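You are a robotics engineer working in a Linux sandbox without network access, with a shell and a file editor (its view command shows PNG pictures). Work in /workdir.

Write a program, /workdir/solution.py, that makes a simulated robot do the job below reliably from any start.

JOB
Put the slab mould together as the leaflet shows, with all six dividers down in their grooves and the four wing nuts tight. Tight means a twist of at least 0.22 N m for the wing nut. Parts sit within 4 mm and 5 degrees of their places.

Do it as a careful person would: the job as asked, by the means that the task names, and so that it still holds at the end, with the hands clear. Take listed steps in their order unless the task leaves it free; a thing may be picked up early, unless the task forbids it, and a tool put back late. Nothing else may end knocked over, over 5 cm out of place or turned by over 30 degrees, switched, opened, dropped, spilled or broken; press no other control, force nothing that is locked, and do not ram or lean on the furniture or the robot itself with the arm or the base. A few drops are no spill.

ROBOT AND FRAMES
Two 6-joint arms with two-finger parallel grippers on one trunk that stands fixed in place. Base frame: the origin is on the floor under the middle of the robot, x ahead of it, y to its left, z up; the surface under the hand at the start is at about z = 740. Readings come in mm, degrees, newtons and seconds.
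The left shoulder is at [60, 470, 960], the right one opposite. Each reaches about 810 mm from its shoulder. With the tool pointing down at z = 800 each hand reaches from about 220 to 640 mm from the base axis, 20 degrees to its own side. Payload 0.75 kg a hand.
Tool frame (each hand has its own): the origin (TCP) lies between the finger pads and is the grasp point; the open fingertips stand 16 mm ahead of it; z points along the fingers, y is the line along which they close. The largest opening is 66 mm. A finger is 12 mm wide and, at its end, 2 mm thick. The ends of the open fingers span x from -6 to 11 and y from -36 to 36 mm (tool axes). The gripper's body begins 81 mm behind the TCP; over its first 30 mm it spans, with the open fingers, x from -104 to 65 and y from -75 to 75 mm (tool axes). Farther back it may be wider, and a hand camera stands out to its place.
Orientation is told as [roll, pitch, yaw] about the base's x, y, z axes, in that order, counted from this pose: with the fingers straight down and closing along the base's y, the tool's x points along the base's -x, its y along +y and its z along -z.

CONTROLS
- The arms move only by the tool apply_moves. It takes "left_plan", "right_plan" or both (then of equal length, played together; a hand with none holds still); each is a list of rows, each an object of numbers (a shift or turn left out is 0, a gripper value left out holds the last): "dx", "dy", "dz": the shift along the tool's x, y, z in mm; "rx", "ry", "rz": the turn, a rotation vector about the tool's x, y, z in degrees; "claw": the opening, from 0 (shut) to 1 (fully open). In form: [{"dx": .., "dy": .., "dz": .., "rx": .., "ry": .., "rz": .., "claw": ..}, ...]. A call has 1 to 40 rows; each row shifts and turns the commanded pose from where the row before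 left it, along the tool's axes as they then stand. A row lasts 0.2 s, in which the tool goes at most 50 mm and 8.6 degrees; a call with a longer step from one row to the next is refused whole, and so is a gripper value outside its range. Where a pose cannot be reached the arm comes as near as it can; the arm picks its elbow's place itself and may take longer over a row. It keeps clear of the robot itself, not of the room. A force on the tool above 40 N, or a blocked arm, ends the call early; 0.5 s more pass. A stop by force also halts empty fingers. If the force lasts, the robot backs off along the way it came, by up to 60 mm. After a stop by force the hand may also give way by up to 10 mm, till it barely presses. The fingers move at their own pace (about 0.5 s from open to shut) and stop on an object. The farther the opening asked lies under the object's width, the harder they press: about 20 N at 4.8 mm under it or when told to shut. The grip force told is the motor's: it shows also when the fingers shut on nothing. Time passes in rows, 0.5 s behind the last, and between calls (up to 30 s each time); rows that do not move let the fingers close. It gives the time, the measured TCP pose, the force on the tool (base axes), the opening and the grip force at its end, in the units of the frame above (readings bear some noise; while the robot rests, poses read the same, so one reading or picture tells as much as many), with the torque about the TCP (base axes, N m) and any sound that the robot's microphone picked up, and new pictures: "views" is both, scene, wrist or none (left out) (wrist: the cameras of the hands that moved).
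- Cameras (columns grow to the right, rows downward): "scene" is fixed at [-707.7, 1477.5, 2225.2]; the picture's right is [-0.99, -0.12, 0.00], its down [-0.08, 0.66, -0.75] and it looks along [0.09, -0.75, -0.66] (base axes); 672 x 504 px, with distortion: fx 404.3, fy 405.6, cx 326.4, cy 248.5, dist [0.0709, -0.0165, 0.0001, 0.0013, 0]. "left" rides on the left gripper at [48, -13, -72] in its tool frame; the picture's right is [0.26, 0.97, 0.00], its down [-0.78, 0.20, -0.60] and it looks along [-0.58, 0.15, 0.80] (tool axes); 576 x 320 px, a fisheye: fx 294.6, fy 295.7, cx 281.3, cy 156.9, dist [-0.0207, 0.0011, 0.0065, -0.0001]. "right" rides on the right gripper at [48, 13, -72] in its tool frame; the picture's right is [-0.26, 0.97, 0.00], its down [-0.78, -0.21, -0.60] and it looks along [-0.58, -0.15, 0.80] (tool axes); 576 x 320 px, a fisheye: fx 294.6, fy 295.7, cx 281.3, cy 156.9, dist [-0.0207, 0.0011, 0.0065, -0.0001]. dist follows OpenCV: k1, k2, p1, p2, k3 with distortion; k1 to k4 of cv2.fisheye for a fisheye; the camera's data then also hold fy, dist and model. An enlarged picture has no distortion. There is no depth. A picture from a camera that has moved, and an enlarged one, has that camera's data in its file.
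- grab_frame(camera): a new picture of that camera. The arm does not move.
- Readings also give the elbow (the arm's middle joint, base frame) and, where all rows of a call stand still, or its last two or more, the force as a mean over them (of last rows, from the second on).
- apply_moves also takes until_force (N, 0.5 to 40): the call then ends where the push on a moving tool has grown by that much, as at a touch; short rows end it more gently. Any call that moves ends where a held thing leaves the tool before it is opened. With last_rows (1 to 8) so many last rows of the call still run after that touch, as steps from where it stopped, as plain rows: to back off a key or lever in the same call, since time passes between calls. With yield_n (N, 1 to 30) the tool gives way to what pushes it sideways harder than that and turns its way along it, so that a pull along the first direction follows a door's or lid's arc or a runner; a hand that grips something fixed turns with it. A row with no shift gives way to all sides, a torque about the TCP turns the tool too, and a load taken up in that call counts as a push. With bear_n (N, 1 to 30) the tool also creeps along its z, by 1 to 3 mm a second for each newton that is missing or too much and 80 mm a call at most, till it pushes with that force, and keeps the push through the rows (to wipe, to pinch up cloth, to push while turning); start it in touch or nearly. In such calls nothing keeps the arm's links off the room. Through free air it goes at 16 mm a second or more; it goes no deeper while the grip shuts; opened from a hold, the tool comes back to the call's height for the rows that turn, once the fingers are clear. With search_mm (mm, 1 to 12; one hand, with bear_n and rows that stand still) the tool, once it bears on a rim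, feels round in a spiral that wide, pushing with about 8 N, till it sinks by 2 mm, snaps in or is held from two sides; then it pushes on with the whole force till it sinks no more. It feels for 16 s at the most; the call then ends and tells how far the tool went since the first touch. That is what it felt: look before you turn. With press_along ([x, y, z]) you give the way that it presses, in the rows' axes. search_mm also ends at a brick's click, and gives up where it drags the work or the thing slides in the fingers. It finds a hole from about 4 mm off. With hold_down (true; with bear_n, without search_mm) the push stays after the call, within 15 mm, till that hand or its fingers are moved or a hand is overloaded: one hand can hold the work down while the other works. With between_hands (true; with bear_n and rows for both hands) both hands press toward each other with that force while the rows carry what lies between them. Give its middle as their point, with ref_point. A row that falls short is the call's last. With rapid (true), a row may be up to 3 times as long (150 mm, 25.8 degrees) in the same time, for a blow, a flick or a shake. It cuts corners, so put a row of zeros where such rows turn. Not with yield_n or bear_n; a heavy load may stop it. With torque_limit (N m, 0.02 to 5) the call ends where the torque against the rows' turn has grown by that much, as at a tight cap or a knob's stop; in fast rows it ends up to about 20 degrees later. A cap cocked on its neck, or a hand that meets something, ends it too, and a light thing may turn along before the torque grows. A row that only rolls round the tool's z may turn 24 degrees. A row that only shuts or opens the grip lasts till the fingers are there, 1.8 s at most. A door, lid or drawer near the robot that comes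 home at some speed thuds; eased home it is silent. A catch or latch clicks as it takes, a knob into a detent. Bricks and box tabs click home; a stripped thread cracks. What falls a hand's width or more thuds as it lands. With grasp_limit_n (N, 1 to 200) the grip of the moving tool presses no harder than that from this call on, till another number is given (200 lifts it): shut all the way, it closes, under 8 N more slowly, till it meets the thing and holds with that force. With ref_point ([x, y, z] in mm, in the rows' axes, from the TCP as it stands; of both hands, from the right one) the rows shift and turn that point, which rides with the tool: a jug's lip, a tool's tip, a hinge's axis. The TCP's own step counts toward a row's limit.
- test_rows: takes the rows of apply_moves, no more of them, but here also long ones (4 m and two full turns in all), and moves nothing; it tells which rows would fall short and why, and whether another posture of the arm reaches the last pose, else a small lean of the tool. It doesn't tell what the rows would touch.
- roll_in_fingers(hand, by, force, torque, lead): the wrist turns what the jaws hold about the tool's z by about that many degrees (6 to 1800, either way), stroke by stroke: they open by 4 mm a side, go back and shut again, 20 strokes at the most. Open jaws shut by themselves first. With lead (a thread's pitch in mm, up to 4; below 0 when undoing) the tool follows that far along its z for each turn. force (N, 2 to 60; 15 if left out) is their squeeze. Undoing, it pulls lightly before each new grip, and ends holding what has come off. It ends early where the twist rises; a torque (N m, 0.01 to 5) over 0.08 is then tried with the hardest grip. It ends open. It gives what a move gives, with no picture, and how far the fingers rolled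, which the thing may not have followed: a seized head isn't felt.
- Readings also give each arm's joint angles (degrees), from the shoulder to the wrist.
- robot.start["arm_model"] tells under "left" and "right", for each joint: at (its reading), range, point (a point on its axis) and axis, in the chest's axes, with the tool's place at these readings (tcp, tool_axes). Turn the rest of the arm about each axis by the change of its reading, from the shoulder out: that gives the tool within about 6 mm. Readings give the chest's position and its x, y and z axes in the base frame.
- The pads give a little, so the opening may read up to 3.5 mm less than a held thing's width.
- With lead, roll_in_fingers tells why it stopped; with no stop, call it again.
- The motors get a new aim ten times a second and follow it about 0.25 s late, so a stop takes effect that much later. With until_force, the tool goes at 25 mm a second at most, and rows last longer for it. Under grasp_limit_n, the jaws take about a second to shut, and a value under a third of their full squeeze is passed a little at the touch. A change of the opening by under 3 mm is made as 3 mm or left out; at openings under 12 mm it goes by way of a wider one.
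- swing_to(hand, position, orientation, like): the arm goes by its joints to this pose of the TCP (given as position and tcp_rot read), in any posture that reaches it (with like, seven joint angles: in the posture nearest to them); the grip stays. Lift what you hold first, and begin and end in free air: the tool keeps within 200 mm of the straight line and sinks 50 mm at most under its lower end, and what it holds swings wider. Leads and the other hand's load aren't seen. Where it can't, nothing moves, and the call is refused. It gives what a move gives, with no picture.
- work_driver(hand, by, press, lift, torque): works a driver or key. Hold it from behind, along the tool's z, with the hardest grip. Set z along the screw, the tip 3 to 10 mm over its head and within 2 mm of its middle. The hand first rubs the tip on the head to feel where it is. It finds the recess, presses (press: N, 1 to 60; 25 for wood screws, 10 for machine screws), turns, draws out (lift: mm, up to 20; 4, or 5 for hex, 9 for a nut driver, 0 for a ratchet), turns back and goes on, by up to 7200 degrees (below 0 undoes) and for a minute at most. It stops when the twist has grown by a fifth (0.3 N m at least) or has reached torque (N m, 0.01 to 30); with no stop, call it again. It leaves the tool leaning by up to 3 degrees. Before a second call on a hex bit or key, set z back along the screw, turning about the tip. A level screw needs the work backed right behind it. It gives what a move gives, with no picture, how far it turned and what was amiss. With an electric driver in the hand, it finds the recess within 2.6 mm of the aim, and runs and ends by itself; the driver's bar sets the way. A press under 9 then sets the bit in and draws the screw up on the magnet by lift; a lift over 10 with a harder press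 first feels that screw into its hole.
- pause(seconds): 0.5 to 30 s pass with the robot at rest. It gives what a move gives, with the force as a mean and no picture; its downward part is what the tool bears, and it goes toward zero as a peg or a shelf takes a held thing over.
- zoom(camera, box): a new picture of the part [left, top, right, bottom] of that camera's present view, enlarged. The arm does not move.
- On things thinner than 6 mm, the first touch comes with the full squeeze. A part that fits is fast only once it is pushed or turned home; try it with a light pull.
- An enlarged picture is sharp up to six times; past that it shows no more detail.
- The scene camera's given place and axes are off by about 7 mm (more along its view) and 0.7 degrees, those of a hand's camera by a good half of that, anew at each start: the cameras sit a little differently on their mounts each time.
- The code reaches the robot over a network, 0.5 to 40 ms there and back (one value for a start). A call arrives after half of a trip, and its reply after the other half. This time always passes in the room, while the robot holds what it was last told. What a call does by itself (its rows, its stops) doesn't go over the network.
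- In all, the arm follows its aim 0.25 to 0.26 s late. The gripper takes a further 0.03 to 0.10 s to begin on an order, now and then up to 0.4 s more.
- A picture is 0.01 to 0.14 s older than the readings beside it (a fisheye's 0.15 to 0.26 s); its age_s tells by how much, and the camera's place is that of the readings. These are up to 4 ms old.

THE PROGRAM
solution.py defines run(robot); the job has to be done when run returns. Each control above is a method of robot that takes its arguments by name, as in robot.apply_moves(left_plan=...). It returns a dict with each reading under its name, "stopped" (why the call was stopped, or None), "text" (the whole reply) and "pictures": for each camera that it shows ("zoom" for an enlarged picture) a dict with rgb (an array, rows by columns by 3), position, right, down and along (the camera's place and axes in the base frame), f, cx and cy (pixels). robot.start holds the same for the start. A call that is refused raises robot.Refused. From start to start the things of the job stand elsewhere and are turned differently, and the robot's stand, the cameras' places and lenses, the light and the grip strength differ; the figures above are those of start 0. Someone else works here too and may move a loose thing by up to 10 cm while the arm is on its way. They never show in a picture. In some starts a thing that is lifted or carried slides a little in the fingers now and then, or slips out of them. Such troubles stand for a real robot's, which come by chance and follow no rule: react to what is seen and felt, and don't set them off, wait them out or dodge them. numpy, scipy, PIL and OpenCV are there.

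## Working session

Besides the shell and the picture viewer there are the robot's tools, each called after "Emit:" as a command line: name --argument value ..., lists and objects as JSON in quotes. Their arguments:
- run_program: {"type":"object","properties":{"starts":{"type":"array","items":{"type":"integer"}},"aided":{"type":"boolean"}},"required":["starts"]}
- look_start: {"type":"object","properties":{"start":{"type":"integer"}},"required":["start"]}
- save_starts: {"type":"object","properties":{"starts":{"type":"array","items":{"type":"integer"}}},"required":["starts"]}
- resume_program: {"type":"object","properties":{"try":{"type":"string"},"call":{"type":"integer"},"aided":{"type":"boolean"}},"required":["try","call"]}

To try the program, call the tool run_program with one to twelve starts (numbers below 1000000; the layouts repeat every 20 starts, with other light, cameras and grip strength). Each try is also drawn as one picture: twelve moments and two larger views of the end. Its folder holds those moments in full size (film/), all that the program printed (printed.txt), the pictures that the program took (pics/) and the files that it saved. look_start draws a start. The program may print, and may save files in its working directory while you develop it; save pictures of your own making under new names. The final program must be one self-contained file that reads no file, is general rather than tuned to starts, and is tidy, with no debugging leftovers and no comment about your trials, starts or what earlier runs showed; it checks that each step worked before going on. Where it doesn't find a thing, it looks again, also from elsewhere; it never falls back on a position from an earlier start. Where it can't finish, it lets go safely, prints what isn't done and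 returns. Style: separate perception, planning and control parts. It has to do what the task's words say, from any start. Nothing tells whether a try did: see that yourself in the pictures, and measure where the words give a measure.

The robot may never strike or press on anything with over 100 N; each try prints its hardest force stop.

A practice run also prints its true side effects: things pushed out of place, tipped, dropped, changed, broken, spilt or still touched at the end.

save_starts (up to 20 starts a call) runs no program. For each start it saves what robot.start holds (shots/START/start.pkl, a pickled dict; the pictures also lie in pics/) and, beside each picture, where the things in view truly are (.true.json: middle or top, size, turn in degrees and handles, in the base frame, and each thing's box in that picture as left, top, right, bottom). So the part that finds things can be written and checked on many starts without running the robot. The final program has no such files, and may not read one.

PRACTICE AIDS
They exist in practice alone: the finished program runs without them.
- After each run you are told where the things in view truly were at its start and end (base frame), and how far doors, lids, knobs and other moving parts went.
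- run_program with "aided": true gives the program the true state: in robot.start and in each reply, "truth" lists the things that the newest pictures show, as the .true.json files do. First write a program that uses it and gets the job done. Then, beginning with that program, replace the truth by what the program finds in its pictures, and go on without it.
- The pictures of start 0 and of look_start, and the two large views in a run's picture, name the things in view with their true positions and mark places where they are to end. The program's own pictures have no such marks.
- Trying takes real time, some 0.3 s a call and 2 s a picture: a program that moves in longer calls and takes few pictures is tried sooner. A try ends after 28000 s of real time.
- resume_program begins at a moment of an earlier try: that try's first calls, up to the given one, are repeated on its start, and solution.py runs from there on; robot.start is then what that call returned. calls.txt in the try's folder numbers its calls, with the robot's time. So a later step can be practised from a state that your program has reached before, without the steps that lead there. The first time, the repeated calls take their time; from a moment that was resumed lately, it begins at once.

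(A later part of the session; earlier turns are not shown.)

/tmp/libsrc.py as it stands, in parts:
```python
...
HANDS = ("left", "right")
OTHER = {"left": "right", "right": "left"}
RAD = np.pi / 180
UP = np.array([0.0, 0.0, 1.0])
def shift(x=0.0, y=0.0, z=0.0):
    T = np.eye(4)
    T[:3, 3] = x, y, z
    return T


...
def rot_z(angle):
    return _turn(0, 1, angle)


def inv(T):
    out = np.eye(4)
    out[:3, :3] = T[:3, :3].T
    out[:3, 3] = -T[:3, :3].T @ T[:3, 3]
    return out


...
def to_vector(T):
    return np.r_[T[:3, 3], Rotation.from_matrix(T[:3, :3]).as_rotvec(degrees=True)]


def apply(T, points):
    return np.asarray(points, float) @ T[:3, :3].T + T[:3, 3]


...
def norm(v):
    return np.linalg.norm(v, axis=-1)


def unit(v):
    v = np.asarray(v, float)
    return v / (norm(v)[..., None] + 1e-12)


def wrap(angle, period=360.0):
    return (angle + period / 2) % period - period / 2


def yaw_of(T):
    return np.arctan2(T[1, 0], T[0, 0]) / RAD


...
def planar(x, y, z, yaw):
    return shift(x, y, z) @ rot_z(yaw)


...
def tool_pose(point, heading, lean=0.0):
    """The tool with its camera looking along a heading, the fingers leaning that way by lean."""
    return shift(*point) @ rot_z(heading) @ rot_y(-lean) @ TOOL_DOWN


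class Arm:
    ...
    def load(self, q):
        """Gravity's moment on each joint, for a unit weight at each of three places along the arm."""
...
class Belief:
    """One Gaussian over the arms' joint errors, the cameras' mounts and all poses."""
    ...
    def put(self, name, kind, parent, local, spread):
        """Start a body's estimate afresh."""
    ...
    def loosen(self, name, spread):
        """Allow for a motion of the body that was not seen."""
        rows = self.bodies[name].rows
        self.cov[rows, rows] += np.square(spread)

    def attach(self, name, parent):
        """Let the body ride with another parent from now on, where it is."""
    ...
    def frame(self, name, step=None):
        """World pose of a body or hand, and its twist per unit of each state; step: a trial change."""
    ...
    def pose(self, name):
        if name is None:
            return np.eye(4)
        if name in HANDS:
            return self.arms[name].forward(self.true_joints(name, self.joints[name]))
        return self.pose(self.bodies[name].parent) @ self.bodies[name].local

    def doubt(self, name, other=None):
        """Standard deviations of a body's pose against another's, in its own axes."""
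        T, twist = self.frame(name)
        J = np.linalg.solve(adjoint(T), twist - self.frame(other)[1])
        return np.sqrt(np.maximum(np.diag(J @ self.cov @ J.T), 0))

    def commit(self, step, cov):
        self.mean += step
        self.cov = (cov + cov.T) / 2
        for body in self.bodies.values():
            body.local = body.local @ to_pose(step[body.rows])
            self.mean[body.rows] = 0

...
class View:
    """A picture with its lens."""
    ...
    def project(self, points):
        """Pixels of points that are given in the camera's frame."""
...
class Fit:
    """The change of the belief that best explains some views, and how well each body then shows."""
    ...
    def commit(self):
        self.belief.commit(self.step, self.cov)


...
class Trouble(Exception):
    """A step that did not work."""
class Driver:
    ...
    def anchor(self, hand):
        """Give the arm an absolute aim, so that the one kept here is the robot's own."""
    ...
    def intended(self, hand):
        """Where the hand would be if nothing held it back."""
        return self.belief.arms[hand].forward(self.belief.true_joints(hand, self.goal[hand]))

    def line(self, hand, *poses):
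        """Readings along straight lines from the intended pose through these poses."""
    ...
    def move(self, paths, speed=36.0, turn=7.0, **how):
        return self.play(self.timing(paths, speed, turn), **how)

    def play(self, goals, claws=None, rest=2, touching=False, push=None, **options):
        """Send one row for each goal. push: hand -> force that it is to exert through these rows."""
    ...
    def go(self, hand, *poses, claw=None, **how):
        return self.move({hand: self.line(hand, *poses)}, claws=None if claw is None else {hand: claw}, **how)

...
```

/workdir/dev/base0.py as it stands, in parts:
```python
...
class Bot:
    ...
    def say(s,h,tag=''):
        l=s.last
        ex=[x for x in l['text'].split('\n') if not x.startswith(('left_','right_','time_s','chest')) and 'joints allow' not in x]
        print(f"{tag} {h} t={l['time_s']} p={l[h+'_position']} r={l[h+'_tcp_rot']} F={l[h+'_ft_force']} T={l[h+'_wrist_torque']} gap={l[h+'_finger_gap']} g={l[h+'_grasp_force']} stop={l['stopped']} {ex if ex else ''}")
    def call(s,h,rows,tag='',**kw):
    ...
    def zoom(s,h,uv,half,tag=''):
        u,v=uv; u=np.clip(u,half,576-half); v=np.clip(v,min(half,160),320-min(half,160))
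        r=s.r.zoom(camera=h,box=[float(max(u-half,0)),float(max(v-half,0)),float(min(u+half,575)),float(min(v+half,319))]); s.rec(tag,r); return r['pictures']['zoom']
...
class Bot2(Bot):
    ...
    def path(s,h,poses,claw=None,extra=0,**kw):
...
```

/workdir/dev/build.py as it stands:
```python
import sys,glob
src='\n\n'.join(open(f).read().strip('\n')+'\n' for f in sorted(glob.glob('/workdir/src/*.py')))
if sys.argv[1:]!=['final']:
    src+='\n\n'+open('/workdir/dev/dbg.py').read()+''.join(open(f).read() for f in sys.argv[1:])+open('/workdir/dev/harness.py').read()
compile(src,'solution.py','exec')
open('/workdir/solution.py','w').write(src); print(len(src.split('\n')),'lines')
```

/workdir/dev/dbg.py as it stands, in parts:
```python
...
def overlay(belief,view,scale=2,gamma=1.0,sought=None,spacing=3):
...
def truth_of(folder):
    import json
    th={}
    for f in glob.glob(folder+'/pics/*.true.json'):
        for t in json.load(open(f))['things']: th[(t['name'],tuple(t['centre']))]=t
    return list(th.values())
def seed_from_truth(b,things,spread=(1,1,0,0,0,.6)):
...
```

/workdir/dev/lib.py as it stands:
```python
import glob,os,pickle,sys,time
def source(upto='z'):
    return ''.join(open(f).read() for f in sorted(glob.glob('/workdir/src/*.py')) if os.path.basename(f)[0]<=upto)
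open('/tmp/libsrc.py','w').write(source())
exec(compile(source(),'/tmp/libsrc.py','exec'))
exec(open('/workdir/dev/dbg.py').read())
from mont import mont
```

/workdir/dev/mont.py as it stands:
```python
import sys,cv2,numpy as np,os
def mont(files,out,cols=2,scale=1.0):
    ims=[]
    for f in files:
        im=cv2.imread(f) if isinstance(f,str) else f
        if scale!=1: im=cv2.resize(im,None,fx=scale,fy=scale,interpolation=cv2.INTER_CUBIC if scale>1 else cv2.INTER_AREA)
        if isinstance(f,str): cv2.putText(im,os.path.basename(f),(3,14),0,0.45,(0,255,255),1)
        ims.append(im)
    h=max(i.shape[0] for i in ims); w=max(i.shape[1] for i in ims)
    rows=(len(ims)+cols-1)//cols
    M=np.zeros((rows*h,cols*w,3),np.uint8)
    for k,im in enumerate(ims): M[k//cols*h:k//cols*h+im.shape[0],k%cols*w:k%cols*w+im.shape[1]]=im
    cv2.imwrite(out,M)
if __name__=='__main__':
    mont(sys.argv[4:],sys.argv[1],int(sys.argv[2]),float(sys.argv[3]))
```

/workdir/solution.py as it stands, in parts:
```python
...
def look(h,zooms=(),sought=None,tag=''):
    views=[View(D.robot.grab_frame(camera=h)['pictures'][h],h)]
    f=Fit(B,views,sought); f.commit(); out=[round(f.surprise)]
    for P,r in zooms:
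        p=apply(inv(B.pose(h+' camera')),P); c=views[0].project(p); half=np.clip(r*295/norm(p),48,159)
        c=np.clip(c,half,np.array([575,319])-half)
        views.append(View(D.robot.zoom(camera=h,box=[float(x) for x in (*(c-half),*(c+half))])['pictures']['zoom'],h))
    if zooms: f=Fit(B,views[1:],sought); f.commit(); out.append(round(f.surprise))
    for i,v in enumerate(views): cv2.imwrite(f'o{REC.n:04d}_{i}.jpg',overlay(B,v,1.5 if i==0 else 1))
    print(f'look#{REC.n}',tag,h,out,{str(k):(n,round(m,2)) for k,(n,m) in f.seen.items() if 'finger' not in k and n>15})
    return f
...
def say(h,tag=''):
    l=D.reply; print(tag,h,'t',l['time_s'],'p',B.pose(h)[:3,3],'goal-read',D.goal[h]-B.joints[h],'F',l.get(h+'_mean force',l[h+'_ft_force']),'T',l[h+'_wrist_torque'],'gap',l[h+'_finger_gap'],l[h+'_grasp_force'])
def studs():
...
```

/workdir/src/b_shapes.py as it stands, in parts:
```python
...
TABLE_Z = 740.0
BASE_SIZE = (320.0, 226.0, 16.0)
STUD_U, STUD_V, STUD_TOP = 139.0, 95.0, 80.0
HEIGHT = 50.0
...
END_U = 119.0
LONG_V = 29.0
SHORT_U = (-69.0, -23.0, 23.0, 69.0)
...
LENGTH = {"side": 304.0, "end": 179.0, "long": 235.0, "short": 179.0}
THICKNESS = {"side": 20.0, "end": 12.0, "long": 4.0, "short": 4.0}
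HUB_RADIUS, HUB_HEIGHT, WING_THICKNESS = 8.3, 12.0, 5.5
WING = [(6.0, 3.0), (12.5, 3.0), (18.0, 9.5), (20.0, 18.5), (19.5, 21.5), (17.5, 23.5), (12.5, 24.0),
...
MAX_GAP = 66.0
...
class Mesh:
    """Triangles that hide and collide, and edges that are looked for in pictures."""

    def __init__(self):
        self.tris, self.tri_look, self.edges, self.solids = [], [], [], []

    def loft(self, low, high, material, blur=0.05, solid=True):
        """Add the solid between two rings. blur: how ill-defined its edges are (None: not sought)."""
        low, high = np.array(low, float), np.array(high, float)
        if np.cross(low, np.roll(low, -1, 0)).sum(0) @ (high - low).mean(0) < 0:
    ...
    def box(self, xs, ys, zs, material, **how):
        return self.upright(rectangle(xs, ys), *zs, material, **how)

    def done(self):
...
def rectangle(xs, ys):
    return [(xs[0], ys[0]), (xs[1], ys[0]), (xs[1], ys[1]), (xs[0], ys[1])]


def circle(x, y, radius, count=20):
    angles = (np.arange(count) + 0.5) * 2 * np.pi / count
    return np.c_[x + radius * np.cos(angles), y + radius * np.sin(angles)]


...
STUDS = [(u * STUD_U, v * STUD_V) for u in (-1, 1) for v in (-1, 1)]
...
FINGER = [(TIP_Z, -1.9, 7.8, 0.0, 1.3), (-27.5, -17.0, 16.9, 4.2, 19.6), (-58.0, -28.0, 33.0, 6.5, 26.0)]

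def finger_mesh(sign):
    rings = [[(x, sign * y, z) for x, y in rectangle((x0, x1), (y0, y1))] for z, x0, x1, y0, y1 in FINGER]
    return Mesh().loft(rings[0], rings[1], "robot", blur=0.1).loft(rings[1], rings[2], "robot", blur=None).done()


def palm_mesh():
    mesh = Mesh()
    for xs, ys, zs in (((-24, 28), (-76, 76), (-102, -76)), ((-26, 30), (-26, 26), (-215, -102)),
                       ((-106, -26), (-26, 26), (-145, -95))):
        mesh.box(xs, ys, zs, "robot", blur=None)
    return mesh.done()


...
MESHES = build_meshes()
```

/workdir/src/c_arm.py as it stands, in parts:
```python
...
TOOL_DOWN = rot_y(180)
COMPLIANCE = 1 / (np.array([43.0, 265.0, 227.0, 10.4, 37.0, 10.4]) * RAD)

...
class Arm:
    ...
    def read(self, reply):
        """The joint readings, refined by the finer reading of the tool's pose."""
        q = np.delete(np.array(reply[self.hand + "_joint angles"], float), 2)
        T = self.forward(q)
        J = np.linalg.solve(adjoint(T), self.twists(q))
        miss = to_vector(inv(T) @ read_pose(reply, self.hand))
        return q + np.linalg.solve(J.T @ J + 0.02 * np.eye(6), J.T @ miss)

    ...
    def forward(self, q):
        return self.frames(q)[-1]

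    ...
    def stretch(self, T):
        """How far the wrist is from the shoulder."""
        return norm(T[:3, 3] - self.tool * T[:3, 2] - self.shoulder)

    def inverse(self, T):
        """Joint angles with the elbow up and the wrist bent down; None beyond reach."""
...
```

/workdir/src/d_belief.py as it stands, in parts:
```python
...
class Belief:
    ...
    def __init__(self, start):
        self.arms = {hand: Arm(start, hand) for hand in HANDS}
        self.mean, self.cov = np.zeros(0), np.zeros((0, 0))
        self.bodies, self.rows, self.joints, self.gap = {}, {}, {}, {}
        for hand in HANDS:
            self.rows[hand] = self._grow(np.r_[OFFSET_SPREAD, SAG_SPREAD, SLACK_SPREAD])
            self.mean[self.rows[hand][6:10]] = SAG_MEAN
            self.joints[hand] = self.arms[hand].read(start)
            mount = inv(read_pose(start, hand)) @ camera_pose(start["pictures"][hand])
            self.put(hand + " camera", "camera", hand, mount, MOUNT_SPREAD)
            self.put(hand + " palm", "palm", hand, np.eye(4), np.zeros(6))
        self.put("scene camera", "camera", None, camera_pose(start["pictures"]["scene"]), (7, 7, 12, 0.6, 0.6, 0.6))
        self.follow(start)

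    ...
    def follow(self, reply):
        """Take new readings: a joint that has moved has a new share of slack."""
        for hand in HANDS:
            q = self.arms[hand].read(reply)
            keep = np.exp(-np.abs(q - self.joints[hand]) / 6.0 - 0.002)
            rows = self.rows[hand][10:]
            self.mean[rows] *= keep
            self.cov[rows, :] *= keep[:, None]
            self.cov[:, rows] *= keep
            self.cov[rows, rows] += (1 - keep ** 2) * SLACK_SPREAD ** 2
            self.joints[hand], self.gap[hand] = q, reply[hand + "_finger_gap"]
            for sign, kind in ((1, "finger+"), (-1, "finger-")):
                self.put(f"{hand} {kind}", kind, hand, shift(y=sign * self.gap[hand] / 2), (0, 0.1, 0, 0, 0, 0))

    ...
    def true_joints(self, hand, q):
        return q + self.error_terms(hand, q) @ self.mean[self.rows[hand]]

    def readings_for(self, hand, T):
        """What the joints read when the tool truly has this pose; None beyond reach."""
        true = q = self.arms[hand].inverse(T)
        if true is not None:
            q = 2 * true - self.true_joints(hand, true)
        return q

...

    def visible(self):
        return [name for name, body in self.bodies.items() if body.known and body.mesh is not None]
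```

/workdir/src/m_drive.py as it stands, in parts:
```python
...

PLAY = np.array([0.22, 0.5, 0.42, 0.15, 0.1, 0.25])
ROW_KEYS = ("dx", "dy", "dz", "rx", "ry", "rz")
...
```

View /tmp/m.png

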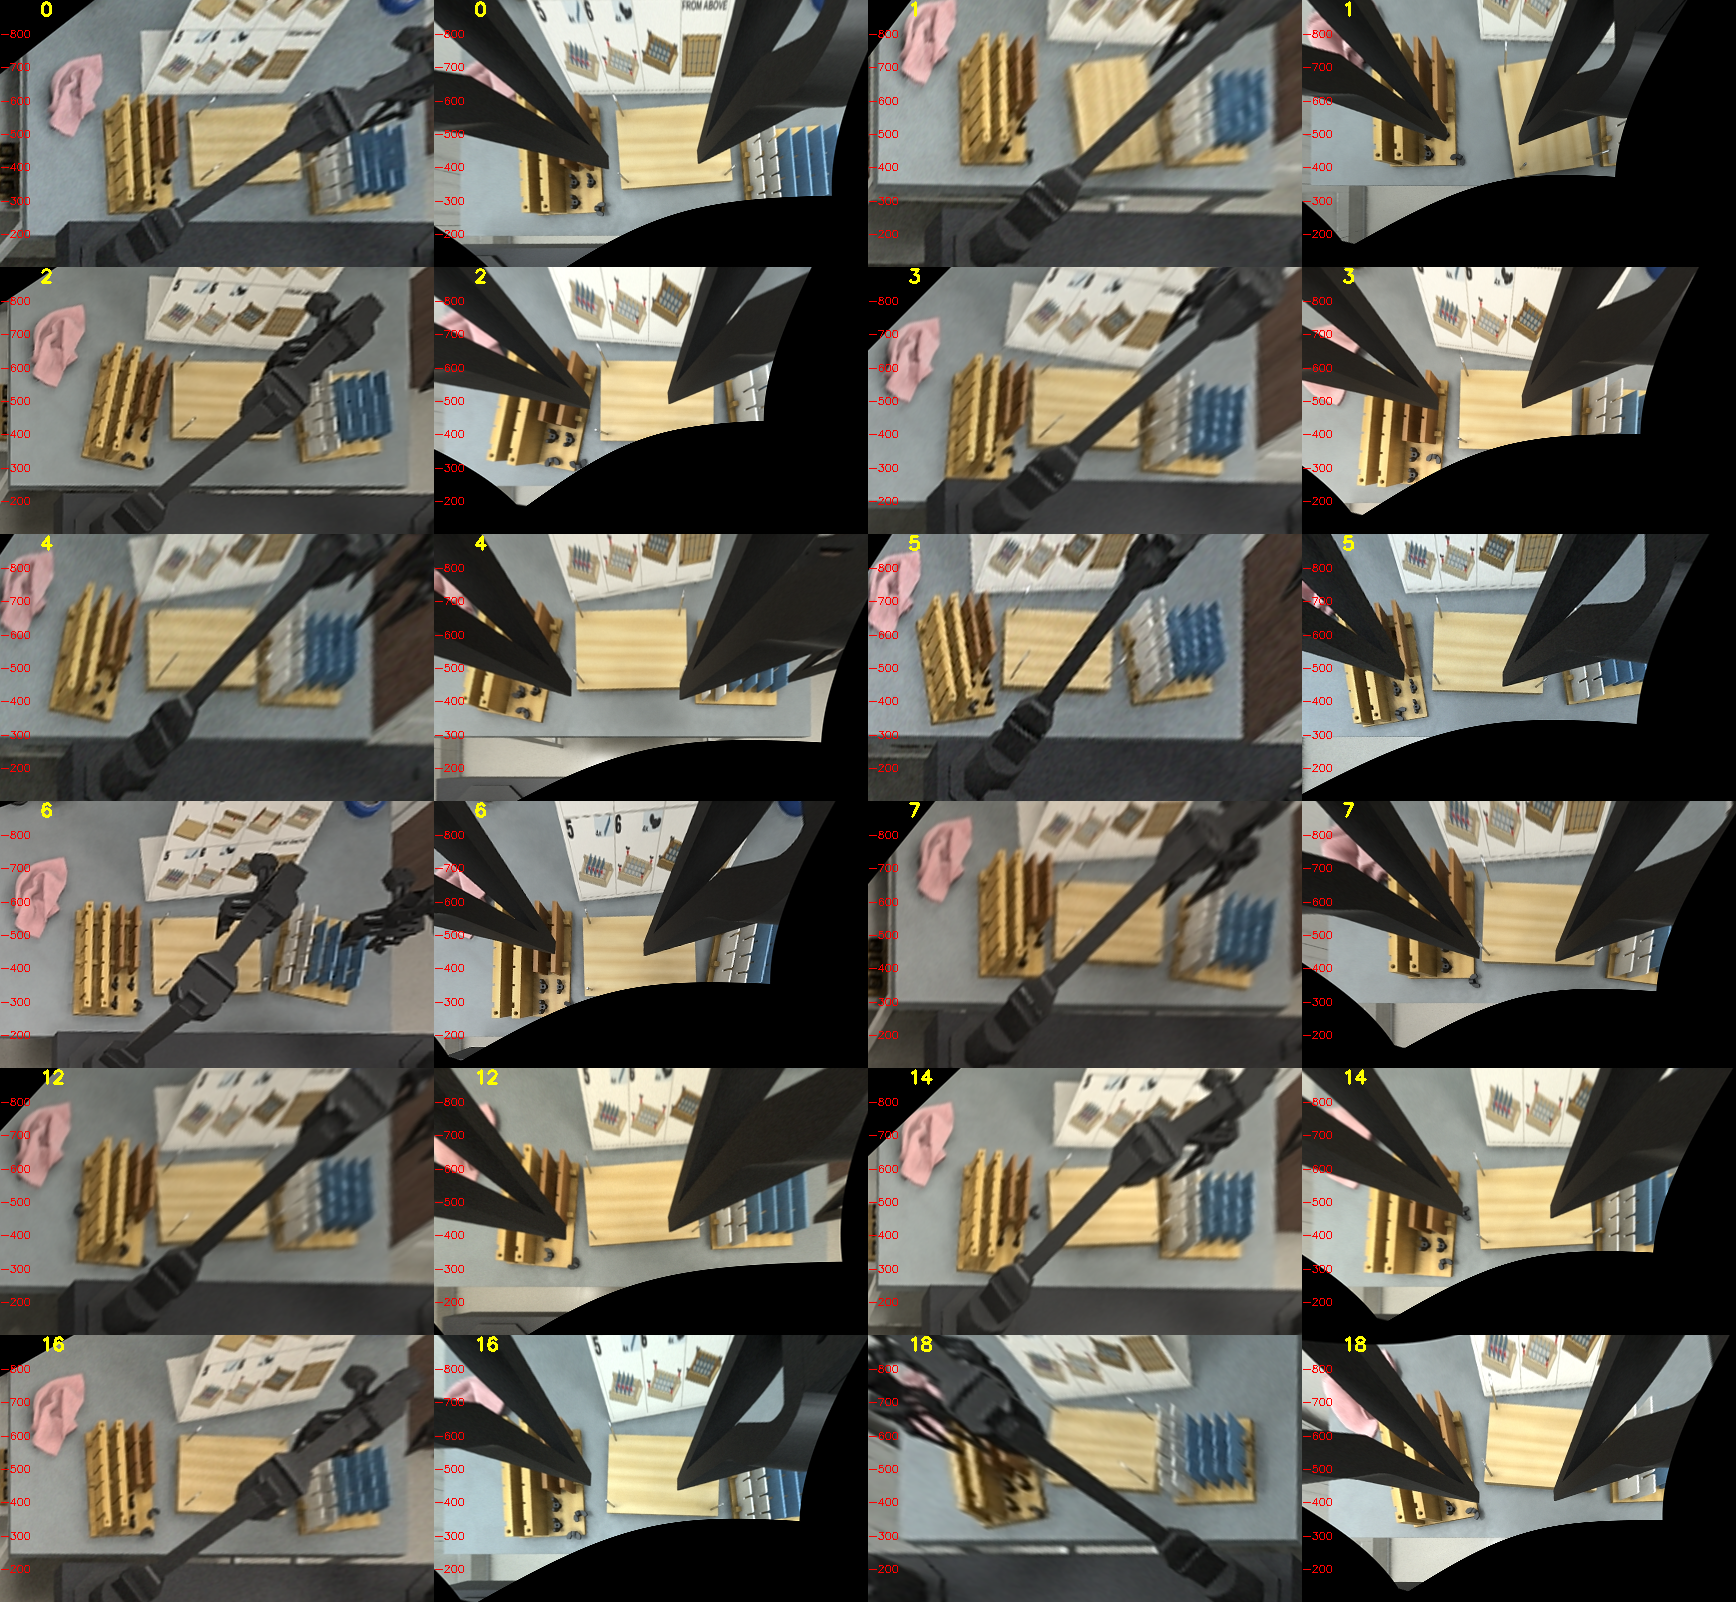

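```bash
cd /workdir; ls src dev runs; cat > /tmp/t2.py <<'E'
import sys; sys.path.insert(0,'/workdir/dev')
from lib import *
for s in range(20):
    th=truth_of(f'/workdir/shots/{s}'); g=lambda n:[t for t in th if t['name']==n]
    st=pickle.load(open(f'/workdir/shots/{s}/start.pkl','rb')); b=Belief(st); seed_from_truth(b,th)
    f=lambda n:(b.pose(n)[:2,3].round().astype(int).tolist(),round(yaw_of(b.pose(n))))
    print(s,'base',f('base'),'wall',f('wall holder'),'div',f('divider holder'),[(int(t['centre'][0]),int(t['centre'][1]),int(t['centre'][2]),t['yaw'],t['tilt']) for t in g('wing nut') if t['tilt']>5])
E
python3 /tmp/t2.py
```

```text
dev:
base0.py
build.py
cal1.py
dbg.py
geo.py
geo2.py
harness.py
lib.py
logs.py
mont.py
top.py
x0.py
x1.py
x2.py

runs:
002_start1
003_start0
005_start0
006_start0
007_start0
007_start12
007_start9
008_start0
009_start0
010_start0
010_start9

src:
a_common.py
b_shapes.py
c_arm.py
d_belief.py
e_vision.py
m_drive.py
0 base ([455, 31], -86) wall ([415, 341], 3) div ([387, -290], 5) [(273, 242, 758, -9.0, 90)]
1 base ([544, 28], 9) wall ([557, 383], 1) div ([532, -252], 4) [(422, 277, 750, -118.0, 80)]
2 base ([491, 84], -90) wall ([462, 384], -12) div ([448, -249], 8) [(320, 378, 758, -83.0, 90), (311, 311, 750, 98.0, 83)]
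3 base ([465, 113], -91) wall ([408, 417], -5) div ([407, -198], -3) [(328, 345, 758, -105.0, 90), (269, 325, 750, 87.0, 89)]
4 base ([543, 158], -89) wall ([504, 486], -11) div ([511, -152], -1) [(516, 380, 751, 174.0, 75), (416, 478, 758, 139.0, 90), (360, 466, 758, -122.0, 90)]
5 base ([537, 194], -92) wall ([491, 491], 9) div ([526, -142], 8) [(361, 446, 758, -14.0, 90)]
6 base ([433, 139], -88) wall ([412, 434], -1) div ([433, -195], -11) [(280, 345, 758, 170.0, 90)]
7 base ([521, 41], -92) wall ([523, 327], 1) div ([476, -290], -8) [(359, 229, 750, 6.0, 88)]
8 base ([465, 55], -93) wall ([460, 370], 0) div ([456, -251], -2) [(357, 342, 758, 105.0, 90), (341, 266, 751, 178.0, 77), (295, 356, 750, -7.0, 92)]
9 base ([473, 72], -83) wall ([429, 396], 0) div ([472, -252], 0) []
10 base ([503, 84], -92) wall ([439, 378], 6) div ([491, -239], -6) [(375, 288, 758, 125.0, 90)]
11 base ([476, 212], -88) wall ([460, 520], 0) div ([464, -95], 1) [(308, 474, 758, 88.0, 90), (342, 415, 749, 148.0, 83)]
12 base ([489, 130], -85) wall ([462, 420], -4) div ([485, -190], 3) [(337, 397, 758, 176.0, 90), (463, 524, 751, -3.0, 76), (312, 326, 749, 149.0, 83)]
13 base ([506, 34], -86) wall ([455, 348], -7) div ([420, -290], -11) [(280, 267, 749, 54.0, 84)]
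14 base ([476, 55], -87) wall ([436, 382], -4) div ([455, -245], 0) [(460, 256, 748, 9.0, 90), (314, 308, 758, -60.0, 90)]
15 base ([524, 61], 91) wall ([508, 394], -7) div ([478, -248], -6) []
16 base ([473, 64], 88) wall ([453, 396], 3) div ([436, -252], 7) [(358, 303, 758, -56.0, 90), (301, 319, 758, -92.0, 90)]
17 base ([483, 61], -96) wall ([456, 394], 4) div ([455, -245], 0) [(312, 303, 758, 51.0, 90)]
18 base ([552, 31], -94) wall ([494, 338], 10) div ([523, -287], 2) [(365, 228, 758, -125.0, 90)]
19 base ([494, 18], -97) wall ([448, 351], 0) div ([482, -304], -2) []
```

```bash
cd /workdir; python3 - <<'E'
s=open('src/b_shapes.py').read()
s=s.replace('''    for xs, ys, zs in (((-24, 28), (-76, 76), (-102, -76)), ((-26, 30), (-26, 26), (-215, -102)),
                       ((-106, -26), (-26, 26), (-145, -95))):''','''    for xs, ys, zs in PALM:''')
s=s.replace('''

def finger_mesh(sign):''','''# Boxes of the gripper's rail, body, bracket and camera.
PALM = [((-24, 28), (-76, 76), (-102, -76)), ((-26, 30), (-26, 26), (-215, -102)),
        ((-106, -26), (-26, 26), (-145, -92)), ((28, 67), (-34, 34), (-111, -65))]


def finger_mesh(sign):''')
open('src/b_shapes.py','w').write(s)
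s=open('src/c_arm.py').read()
s=s.replace("[43.0, 265.0, 227.0, 10.4, 37.0, 10.4]","[75.0, 480.0, 400.0, 40.0, 90.0, 11.0]")
open('src/c_arm.py','w').write(s)
s=open('src/m_drive.py').read()
s=s.replace("PLAY = np.array([0.22, 0.5, 0.42, 0.15, 0.1, 0.25])","PLAY = np.array([0.26, 0.55, 0.36, 0.06, 0.04, 0.24])")
open('src/m_drive.py','w').write(s)
E
cat > src/k_plan.py <<'E'
# ----------------------------------------------------------------------------
# Planning: reach, clearance and routes
# ----------------------------------------------------------------------------

STRETCH_LIMIT = 598.0
ROBOT_FRONT, ROBOT_TOP = 205.0, 845.0


def box_points(low, high, pitch):
    """Points over the faces of a box."""
    grid = np.array(list(itertools.product(*(np.linspace(a, b, int((b - a) / pitch) + 2) for a, b in zip(low, high)))))
    return grid[(np.isclose(grid, low) | np.isclose(grid, high)).any(1)]


def finger_points():
    sections, points = np.array(FINGER)[::-1], []
    for z in (17.0, 12, 6, 0, -7, -14, -21, -28, -38, -48, -58):
        x0, x1, y0, y1 = (np.interp(z, sections[:, 0], column) for column in sections[:, 1:].T)
        points += [(x, y, z) for x in np.linspace(x0, x1, 3 if z > -20 else 4) for y in (y0, y1)]
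    return np.array(points)


FINGER_POINTS = finger_points()
PALM_POINTS = np.concatenate([box_points(*np.transpose(box), 26) for box in PALM])


def hand_points(gap):
    finger = FINGER_POINTS + (0, gap / 2, 0)
    return np.r_[finger, finger * (1, -1, 1), PALM_POINTS]


def body_points(mesh, pitch=16):
    return np.concatenate([box_points(low, high, pitch) for low, high in mesh.solids])


class Room:
    """What stands in the way, as boxes."""

    def __init__(self, belief, leave=()):
        names = [name for name in belief.visible() if name not in leave and belief.carrier(name) is None]
        placed = [(inv(belief.pose(name)), box) for name in names for box in belief.bodies[name].mesh.solids]
        self.turns = np.array([T[:3, :3] for T, _ in placed])
        self.shifts = np.array([T[:3, 3] - box.mean(0) for T, box in placed])
        self.halves = np.array([(box[1] - box[0]) / 2 for _, box in placed])
        self.centres = -np.einsum("nji,nj->ni", self.turns, self.shifts)
        self.tops = self.centres[:, 2] + (np.abs(self.turns[:, :, 2]) * self.halves).sum(1)
        self.back = belief.back

    def clearance(self, points, table=True):
        """The least distance from these points to anything; below zero inside it."""
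        x, z = points[:, 0], points[:, 2]
        least = min(np.maximum(x - ROBOT_FRONT, z - ROBOT_TOP).min(), (self.back + 0.4 * (z - TABLE_Z) - x).min(), 40.0)
        if table:
            least = min(least, z.min() - TABLE_Z)
        points = points[z < self.tops.max() + 40]
        if len(points):
            near = norm(np.maximum(np.abs(self.centres - (points.min(0) + points.max(0)) / 2)
                                   - np.ptp(points, axis=0) / 2, 0)) < norm(self.halves) + 40
            if near.any():
                d = np.abs(points @ self.turns[near].transpose(0, 2, 1) + self.shifts[near, None]) - self.halves[near, None]
                least = min(least, (norm(np.maximum(d, 0)) + np.minimum(d.max(-1), 0)).min())
        return least


def ease(belief, hand, T):
    """How well a pose lies within the arm's reach and ranges (mm or degrees); below zero outside."""
    arm = belief.arms[hand]
    spare = STRETCH_LIMIT - arm.stretch(T)
    if spare < 0:
        return spare
    q = belief.readings_for(hand, T)
    return min(spare, 2 * (np.minimum(q - arm.low, arm.high - q).min() - 4), 2 * (q[4] - 12), 2 * (60 - q[1]) + 10)


def pulled_in(arm, T, limit=601.0):
    """The pose itself, or the nearest one at that height with the wrist within reach."""
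    wrist = T[:3, 3] - arm.tool * T[:3, 2] - arm.shoulder
    allowed = np.sqrt(max(limit ** 2 - wrist[2] ** 2, 0))
    return shift(*-unit(wrist[:2]) * max(norm(wrist[:2]) - allowed, 0)) @ T


def route(belief, hand, start, end, points, floor):
    """Readings from start to the pose end that keep the hand's points above the height floor on the way."""
    arm = belief.arms[hand]

    def lifted(T, share=1.0):
        return pulled_in(arm, shift(z=share * max(floor - apply(T, points)[:, 2].min(), 0)) @ T)

    begin = arm.forward(belief.true_joints(hand, start))
    ends = [arm.inverse(lifted(T)) for T in (begin, end)]
    poses = [lifted(begin, share) for share in (0.33, 0.67)]
    poses += [lifted(arm.forward(q)) for q in np.linspace(*ends, int(np.abs(ends[1] - ends[0]).max() / 5) + 2)]
    poses += [lifted(end, share) for share in (0.67, 0.33, 0)]
    return unwound([start] + [belief.readings_for(hand, T) for T in poses])


def unwound(path):
    path = np.array(path)
    path[:, 5] = np.unwrap(path[:, 5], period=360)
    return path
E
python3 - <<'E'
s=open('/workdir/src/d_belief.py').read()
s=s.replace('''    def visible(self):''','''    def carrier(self, name):
        """The hand that a body rides with, if any."""
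        while name is not None and name not in HANDS:
            name = self.bodies[name].parent
        return name

    def visible(self):''')
s=s.replace('''        self.bodies, self.rows, self.joints, self.gap = {}, {}, {}, {}
''','''        self.bodies, self.rows, self.joints, self.gap = {}, {}, {}, {}
        self.front, self.back = 200.0, 1000.0
''')
open('/workdir/src/d_belief.py','w').write(s)
E
cat > /tmp/t3.py <<'E'
import sys; sys.path.insert(0,'/workdir/dev')
from lib import *
EDGE={0:195,1:345,2:245,3:195,4:295,5:295,6:195,7:295,8:245,9:245,10:245,11:245,12:245,13:245,14:245,15:295,16:245,17:245,18:295,19:245}
for s in range(20):
    th=truth_of(f'/workdir/shots/{s}')
    st=pickle.load(open(f'/workdir/shots/{s}/start.pkl','rb')); b=Belief(st); seed_from_truth(b,th)
    P=[apply(b.pose(n),box_points(*b.bodies[n].mesh.solids[0],8))[:,:2] for n in ('wall holder','divider holder')]
    P+=[circle(*t['centre'][:2],24) for t in th if t['name']=='wing nut']; P=np.concatenate(P)
    best=[]
    for yaw in range(60,121,5):
        X,Y=np.meshgrid(np.arange(330,560,5.),np.arange(-60,280,5.)); C=np.c_[X.ravel(),Y.ravel()]; R=rot_z(yaw)[:2,:2]
        d=np.abs((P[None]-C[:,None])@R)-(160,113); cl=(norm(np.maximum(d,0))+np.minimum(d.max(-1),0)).min(1)
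        S=C[:,None]+np.array(STUDS)@R.T; r=np.minimum(norm(S-(60,470)),norm(S-(60,-470))).max(1)
        near=(C[:,None]+np.array(rectangle((-160,160),(-113,113)))@R.T)[...,0].min(1)
        over=EDGE[s]-near; ok=(cl>12)&(r<588)&(near>235)
        if ok.any(): k=np.flatnonzero(ok)[np.argmin((np.maximum(over,-10)-.1*np.minimum(cl,30))[ok])]; best.append((round(max(over[k],-10)+abs(yaw-90)*.2),yaw,C[k].tolist(),round(over[k]),round(cl[k])))
    print(s,b.pose('base')[:2,3],sorted(best)[:2])
E
python3 /tmp/t3.py
```

```text
0 [455.  31.] [(-10, 90, [400.0, 30.0], -92, 30), (-9, 85, [435.0, 35.0], -113, 30)]
1 [544.  28.] [(38, 90, [420.0, 40.0], 38, 14), (43, 85, [430.0, 50.0], 42, 15)]
2 [491.  84.] [(-10, 90, [370.0, 65.0], -12, 30), (-9, 85, [385.0, 75.0], -13, 31)]
3 [465. 113.] [(-10, 90, [350.0, 110.0], -42, 24), (-9, 85, [375.0, 110.0], -53, 22)]
4 [543. 158.] [(33, 90, [375.0, 190.0], 33, 17), (39, 75, [410.0, 205.0], 36, 13)]
5 [537. 194.] [(23, 90, [385.0, 200.0], 23, 13), (38, 85, [385.0, 195.0], 37, 15)]
6 [433. 139.] [(-9, 85, [365.0, 115.0], -43, 13), (-8, 80, [380.0, 120.0], -46, 21)]
7 [521.  41.] [(-10, 90, [420.0, 25.0], -12, 20), (-9, 85, [435.0, 20.0], -13, 18)]
8 [465.  55.] [(-10, 90, [370.0, 55.0], -12, 24), (-9, 85, [405.0, 55.0], -33, 20)]
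9 [473.  72.] [(-10, 90, [370.0, 60.0], -12, 34), (-9, 85, [385.0, 70.0], -13, 35)]
10 [503.  84.] [(-10, 90, [370.0, 80.0], -12, 24), (-9, 85, [410.0, 75.0], -38, 25)]
11 [476. 212.] [(-10, 90, [370.0, 205.0], -12, 22), (-9, 85, [385.0, 210.0], -13, 17)]
12 [489. 130.] [(-2, 85, [375.0, 110.0], -3, 13), (-2, 90, [360.0, 100.0], -2, 12)]
13 [506.  34.] [(-10, 90, [370.0, 40.0], -12, 31), (-9, 85, [440.0, 30.0], -68, 30)]
14 [476.  55.] [(-10, 90, [370.0, 55.0], -12, 17), (-9, 85, [385.0, 60.0], -13, 18)]
15 [524.  61.] [(-8, 80, [445.0, 55.0], -11, 12), (-7, 85, [430.0, 50.0], -8, 12)]
16 [473.  64.] [(-10, 90, [370.0, 65.0], -12, 32), (-9, 85, [385.0, 75.0], -13, 32)]
17 [483.  61.] [(-10, 90, [370.0, 65.0], -12, 32), (-9, 85, [385.0, 75.0], -13, 33)]
18 [552.  31.] [(-10, 90, [420.0, 20.0], -12, 24), (-9, 85, [435.0, 20.0], -13, 17)]
19 [494.  18.] [(-10, 90, [370.0, 10.0], -12, 32), (-9, 85, [385.0, 15.0], -13, 32)]
```

```bash
cd /workdir; cat > src/l_grips.py <<'E'
# ----------------------------------------------------------------------------
# Planning: where the parts go and how they are held
# ----------------------------------------------------------------------------

PAD = np.array([3.0, 0.0, 11.0])
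MOULD_TOP = BASE_SIZE[2] + HEIGHT
OPENING = {"side": 38.0, "end": 30.0, "long": 22.0, "short": 22.0}
GRIP_DEPTH = {"side": 19.0, "end": 15.0, "long": 13.0, "short": 13.0}

# Each seat: the kind of part, its pose on the base, and the seats whose grooves hold it.
SEATS = {
    "side -": ("side", planar(0, -STUD_V, BASE_SIZE[2], 0), ()),
    "side +": ("side", planar(0, STUD_V, BASE_SIZE[2], 180), ()),
    "end -": ("end", planar(-END_U, 0, BASE_SIZE[2], -90), ("side -", "side +")),
    "end +": ("end", planar(END_U, 0, BASE_SIZE[2], 90), ("side -", "side +")),
    **{f"long {k}": ("long", planar(0, v, BASE_SIZE[2], 0), ("end -", "end +")) for k, v in enumerate((-LONG_V, LONG_V))},
    **{f"short {k}": ("short", planar(u, 0, BASE_SIZE[2], 90), ("side -", "side +")) for k, u in enumerate(SHORT_U)},
}


def seat_pose(belief, seat, filled):
    """A seat in the world, following the grooves of the walls as they really stand."""
    kind, local, walls = SEATS[seat]
    base = belief.pose("base")
    if not walls:
        return base @ local
    misses = []
    for wall in walls:
        nominal = SEATS[wall][1]
        groove = nominal[:3, 3] + ((local[:3, 3] - nominal[:3, 3]) @ nominal[:3, 0]) * nominal[:3, 0] + HEIGHT * UP
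        misses.append(apply(inv(base @ local) @ belief.pose(filled[wall]) @ inv(nominal), groove))
    middle, span = (misses[0] + misses[1]) / 2, misses[1] - misses[0]
    return base @ local @ planar(middle[0], middle[1], 0, np.arctan(span[1] / span[0]) / RAD)


def seat_turns(kind):
    """A divider fits either way round."""
    return (np.eye(4), rot_z(180)) if kind in ("long", "short") else (np.eye(4),)


def entry_height(kind):
    """How far above its seat a part first meets the studs or grooves."""
    return STUD_TOP - BASE_SIZE[2] if kind == "side" else HEIGHT


def plate_grip(kind, along, heading, lean):
    """The tool's pose in the part's frame."""
    return tool_pose((along, 0, HEIGHT - GRIP_DEPTH[kind]), heading, lean) @ shift(*-PAD)


def grip_choices(kind):
    """Grips (strain, along, heading, lean), the mildest first."""
    places = {"side": (0, 8, 16), "end": (0, 12, 45, 55), "long": (0, 8, 42, 50, 88), "short": (0, 12, 46, 56)}[kind]
    choices = [(0.4 * abs(lean) + 0.012 * lean ** 2 + 0.45 * abs(along), along, heading, lean)
               for along in {sign * x for x in places for sign in (-1, 1)}
               for heading in (0, 180) for lean in range(-32, 37, 4)]
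    return sorted(choices)


def access(belief, room, hand, T, gap, rises):
    """How unhandy it is to work at a pose and at these heights above it; inf where it can't be done."""
    spare = min(ease(belief, hand, shift(z=rise) @ T) for rise in rises)
    if spare < 0:
        return np.inf
    clear = room.clearance(apply(T, hand_points(gap)))
    return np.inf if clear < 2.5 else 0.7 * max(22 - spare, 0) + 2 * max(6 - clear, 0)


def grip_costs(belief, hand, name, pose, rises, gap):
    """The cost of each grip choice for a part at a pose."""
    kind, room = belief.bodies[name].kind, Room(belief, [name])
    return np.array([access(belief, room, hand, pose @ plate_grip(kind, *grip), gap, rises)
                     for _, *grip in grip_choices(kind)])


def plan_carry(belief, name, seat):
    """The best way for one hand to take a part and seat it: (cost, hand, grip, turn)."""
    kind, plans = belief.bodies[name].kind, []
    choices = grip_choices(kind)
    strain = np.array([choice[0] for choice in choices])
    for hand in HANDS:
        take = grip_costs(belief, hand, name, belief.pose(name), (0, 45), OPENING[kind])
        if np.isinf(take).all():
            continue
        for turn in seat_turns(kind):
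            cost = strain + take + grip_costs(belief, hand, name, seat @ turn, (0, entry_height(kind) + 12),
                                              THICKNESS[kind] + 10)
            plans.append((cost.min(), hand, choices[cost.argmin()][1:], turn))
    return min(plans, key=lambda plan: plan[0], default=(np.inf,))


def base_spots(belief, obstacles):
    """Poses for the base, best first, that bring all four studs within upright reach."""
    now = belief.pose("base")
    half = np.array(BASE_SIZE[:2]) / 2
    shoulders = np.array([belief.arms[hand].shoulder[:2] for hand in HANDS])
    centres = np.stack(np.meshgrid(np.arange(340, 560, 5.0), now[1, 3] + np.arange(-100, 101, 5.0)), -1).reshape(-1, 2)
    spots = []
    for yaw in yaw_of(now) + wrap(np.arange(75, 106, 5) - yaw_of(now), 180):
        R = rot_z(yaw)[:2, :2]
        d = np.abs((obstacles - centres[:, None]) @ R) - half
        clear = (norm(np.maximum(d, 0)) + np.minimum(d.max(-1), 0)).min(1)
        studs = centres[:, None] + np.array(STUDS) @ R.T
        far = norm(studs[:, :, None] - shoulders).min(2).max(1)
        near_edge = centres[:, 0] - np.abs(R[0]) @ half
        overhang = belief.front - near_edge
        cost = (np.maximum(overhang + 12, 0) + 0.5 * np.maximum(far - 555, 0) + 3 * np.maximum(far - 582, 0)
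                + 0.6 * np.maximum(28 - clear, 0) + 3 * np.maximum(14 - clear, 0) + 0.15 * abs(wrap(yaw - 90, 180))
                + 0.06 * centres[:, 0] + 0.03 * np.abs(centres[:, 1] - 30))
        good = (clear > 7) & (far < 590) & (overhang < 60) & (near_edge > ROBOT_FRONT + 45)
        spots += [(cost[k], planar(*centres[k], TABLE_Z, yaw)) for k in np.flatnonzero(good)]
    return [T for _, T in sorted(spots, key=lambda spot: spot[0])]
E
cat > src/n_hands.py <<'E'
# ----------------------------------------------------------------------------
# Control: looking, travelling and settling
# ----------------------------------------------------------------------------

class Hands(Driver):
    """The driver with eyes."""

    def view(self, camera):
        return View(self.robot.grab_frame(camera=camera)["pictures"][camera], camera)

    def close_up(self, wide, point, radius):
        """An enlarged view of what lies within a radius of a point."""
        camera = wide.camera.split()[0]
        local = apply(inv(self.belief.pose(wide.camera)), point)
        half = np.clip(radius * wide.focal[0] / norm(local), 48, wide.size[1] / 2 - 1)
        centre = np.clip(wide.project(local), half, wide.size - 1 - half)
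        box = [float(x) for x in (*(centre - half), *(centre + half))]
        return View(self.robot.zoom(camera=camera, box=box)["pictures"]["zoom"], camera)

    def look(self, hand, *close_ups):
        """Update the belief from a hand's picture, then from close-ups (point, radius)."""
        wide = self.view(hand)
        fit = Fit(self.belief, [wide])
        fit.commit()
        if close_ups:
            Fit(self.belief, [self.close_up(wide, *spot) for spot in close_ups]).commit()
        return fit

    def load_of(self, hand):
        return [name for name, body in self.belief.bodies.items() if body.parent == hand and body.kind in LOOSE]

    def outline(self, hand):
        """Points on the hand and on what it holds, in the tool's frame."""
        bodies = [self.belief.bodies[name] for name in self.load_of(hand)]
        return np.concatenate([hand_points(self.belief.gap[hand])]
                              + [apply(body.local, body_points(body.mesh)) for body in bodies])

    def travel(self, targets, claws=None):
        """Take hands over everything on the table to new poses."""
        floor = Room(self.belief).tops.max() + 14
        paths = {}
        for hand, T in targets.items():
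            if ease(self.belief, hand, T) < -5:
                raise Trouble(f"a place is out of the {hand} hand's reach")
            paths[hand] = route(self.belief, hand, self.goal[hand], T, self.outline(hand), floor)
        gentle = any(self.load_of(hand) for hand in targets)
        if not self.move(paths, speed=28.0 if gentle else 36.0, claws=claws):
            raise Trouble("an arm was stopped on its way")

    def park(self, *hands):
        targets = {hand: tool_pose((290, self.belief.arms[hand].shoulder[1], 960), 0) for hand in hands}
        targets = {hand: T for hand, T in targets.items() if norm((T - self.belief.pose(hand))[:3, 3]) > 30}
        if targets:
            self.travel(targets, {hand: MAX_GAP for hand in targets if not self.load_of(hand)})

    def miss(self, hand, T):
        """The shift and turn, in world axes, that would take the hand to a pose."""
        now = self.belief.pose(hand)
        return np.r_[(T - now)[:3, 3], now[:3, :3] @ to_vector(inv(now) @ T)[3:]]

    def settle(self, hand, T, within=1.0, tries=4, upright=1.5):
        """Nudge the hand till it reads as being at a pose. upright: the slack in height."""
        for _ in range(tries):
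            miss = self.miss(hand, T)
            if norm(miss[:2]) < within and abs(miss[2]) < upright and norm(miss[3:]) < 0.6 * within:
                return True
            self.go(hand, T, rest=1)
        return False
E
python3 - <<'E'
s=open('/workdir/src/b_shapes.py').read()
s=s.replace('HUB_RADIUS, HUB_HEIGHT','LOOSE = (*LENGTH, "nut")\nHUB_RADIUS, HUB_HEIGHT',1)
open('/workdir/src/b_shapes.py','w').write(s)
E
cat > dev/x0.py <<'E'
_commit=Fit.commit
def _dbg_commit(self):
    _commit(self)
    if 'REC' in globals() and DRAW:
        for i,e in enumerate(self.edges):
            v=e.view; cv2.imwrite(f'o{REC.n:04d}_{i}.jpg',overlay(self.belief,v,1.5 if v.dist is not None else 1),[1,88])
DRAW=True
Fit.commit=_dbg_commit
def boot(robot,cls=None):
    global B,D
    B=Belief(robot.start); D=(cls or Hands)(robot,B)
    seed_from_truth(B,robot.start['truth'])
    for h in HANDS:
        v=View(robot.start['pictures'][h],h); Fit(B,[v],[h+' finger+',h+' finger-']).commit()
        Fit(B,[v],tries=200).commit()
    for h in HANDS: D.anchor(h)
    B.back=apply(B.pose('base'),MESHES['base'].tris.reshape(-1,3))[:,0].max()+15
    return B,D
def say(h,tag=''):
    l=D.reply; print(f'#{REC.n}',tag,h[0],'p',B.pose(h)[:3,3],'lag',(D.intended(h)-B.pose(h))[:3,3],'F',l.get(h+'_mean force',l[h+'_ft_force']),'gap',l[h+'_finger_gap'],l[h+'_grasp_force'])
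def true_of(h,kind,near):
    c=[t for t in D.robot.grab_frame(camera=h).get('truth',[]) if kind in t['name']]
    if not c: return None
    t=min(c,key=lambda t:norm(np.array(t['centre'])-near)); return t['centre'],t['yaw'],t['tilt']
def pull_base(T):
    P=apply(B.pose('base'),[(u,v,STUD_TOP-26) for u,v in STUDS]); k=np.argsort(P[:,0])[:2]; k=k[np.argsort(-P[k,1])]
    def grips(Tb): 
        P=apply(Tb,[(u,v,STUD_TOP-26) for u,v in STUDS]); G={}
        for h,i in zip(HANDS,k):
            d=P[i]-B.arms[h].shoulder; G[h]=tool_pose(P[i],np.degrees(np.arctan2(d[1],d[0]))*.7,15)@shift(*-PAD)
        return G
    G=grips(B.pose('base')); D.travel({h:shift(z=55)@G[h] for h in HANDS},{h:40 for h in HANDS})
    for h in HANDS: D.look(h)
    G=grips(B.pose('base')); D.move({h:D.line(h,G[h]) for h in HANDS})
    for h in HANDS: D.settle(h,G[h],1.5)
    D.play({},{h:0 for h in HANDS},4); G=grips(T)
    D.move({h:D.line(h,G[h]) for h in HANDS},speed=8,touching=True)
    D.play({},{h:40 for h in HANDS},3); D.move({h:D.line(h,shift(z=70)@D.intended(h)) for h in HANDS})
    B.put('base','base',None,T,(5,5,0,0,0,2))
    for h in HANDS: D.look(h)
E
cat > dev/x3.py <<'E'
def ends_of(name,seat):
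    a=LENGTH[B.bodies[name].kind]/2
    return apply(inv(seat)@B.pose(name),[(-a,0,0),(a,0,0)])-[(-a,0,0),(a,0,0)]
def rep(h,name,seat,tag):
    say(h,tag); print('      ends',ends_of(name,seat).ravel(),'inhand',to_vector(G0@B.bodies[name].local) if B.bodies[name].parent==h else '','doubt',B.doubt(name,'base'))
def carry(name,sn,filled):
    global G0
    kind=B.bodies[name].kind
    plan=plan_carry(B,name,seat_pose(B,sn,filled)); print('==',name,sn,plan[:3])
    if np.isinf(plan[0]): return
    _,h,grip,turn=plan; G=G0=plate_grip(kind,*grip); D.park(OTHER[h])
    D.travel({h:shift(z=45)@B.pose(name)@G},{h:OPENING[kind]}); D.look(h)
    T=B.pose(name)@G; D.go(h,shift(z=28)@T); D.settle(h,shift(z=28)@T,2,upright=4); D.go(h,T); D.settle(h,T,1.2); D.look(h)
    D.grip(h,0); say(h,'grip'); B.attach(name,h); B.loosen(name,(.7,.7,.7,1,.7,.7))
    D.go(h,shift(z=30)@D.intended(h),speed=12)
    spot=lambda:(apply(B.pose(h),(10,0,35)),60)
    D.look(h); rep(h,name,B.pose(name),'lifted')
    seat=lambda:seat_pose(B,sn,filled)@turn
    at=lambda z,y=0,yaw=0:seat()@planar(0,y,z,yaw)@inv(B.bodies[name].local)
    E=entry_height(kind)
    D.travel({h:at(E+14)}); B.loosen(name,(.5,0,.5,0,1,0)); D.look(h); rep(h,name,seat(),'over')
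    for k in range(5):
        D.go(h,at(E+5)); D.settle(h,at(E+5),1,2); B.loosen(name,(.3,0,.3,0,.5,0)); D.look(h,spot()); D.settle(h,at(E+5),1,2); rep(h,name,seat(),'hover')
        print('      true',true_of(h,kind,apply(B.pose(name),(0,0,25))),apply(B.pose(name),(0,0,25)),yaw_of(B.pose(name)))
        n=20; rows=[B.readings_for(h,at(E+3-10*(i+1)/n,(1+1.5*i/n)*np.sin(i*np.pi/2)*(i<n-1),.5*np.sin(i*np.pi/3)*(i<n-2))) for i in range(n)]
        D.play({h:rows},touching=True); B.loosen(name,(1,.1,1,.3,2,.3)); B.loosen('base',(.5,.5,0,0,0,.2)); D.look(h); rep(h,name,seat(),'pressed')
        if ends_of(name,seat())[:,2].max()<E-3: break
    else: raise Trouble('no')
    D.go(h,at(-3),speed=6,touching=True); B.loosen(name,(1,.1,1,.3,2,.3)); B.loosen('base',(.5,.5,0,0,0,.2)); D.look(h); rep(h,name,seat(),'down')
    D.grip(h,THICKNESS[kind]+10,3); say(h,'open')
    D.go(h,shift(z=60)@B.pose(h),speed=15); B.put(name,kind,'base',SEATS[sn][1]@turn,(.7,.7,1,.5,.5,.3)); B.loosen('base',(.5,.5,0,0,0,.2))
    D.grip(h,66,2); f=D.look(h); rep(h,name,seat(),'left'); print('      seen',f.seen.get(name))
    filled[sn]=name
def run(robot):
    boot(robot); B.front=195
    for h,sg in (('left',1),('right',-1)):
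        for p,hd,ln in (((330,300*sg,930),20*sg,-10),((350,200*sg,920),-60*sg,0),((380,170*sg,900),80*sg,5)):
            D.travel({h:tool_pose(p,hd,ln)}); D.look(h)
    obs=np.concatenate([apply(B.pose(n),box_points(*B.bodies[n].mesh.solids[0],8))[:,:2] for n in ('wall holder','divider holder')])
    T=base_spots(B,obs)[0]; print('base to',T[:2,3],yaw_of(T)); pull_base(T); print('base at',B.pose('base')[:2,3],yaw_of(B.pose('base')))
    filled={}
    for name,sn in (('side 2','side +'),('side 3','side -'),('end 0','end -'),('end 1','end +'),('long 0','long 0'),('long 1','long 1'),('short 2','short 3'),('short 3','short 2'),('short 4','short 1'),('short 5','short 0')):
        carry(name,sn,filled)
E
python3 dev/build.py dev/x0.py dev/x3.py
```

```text
1374 lines
```

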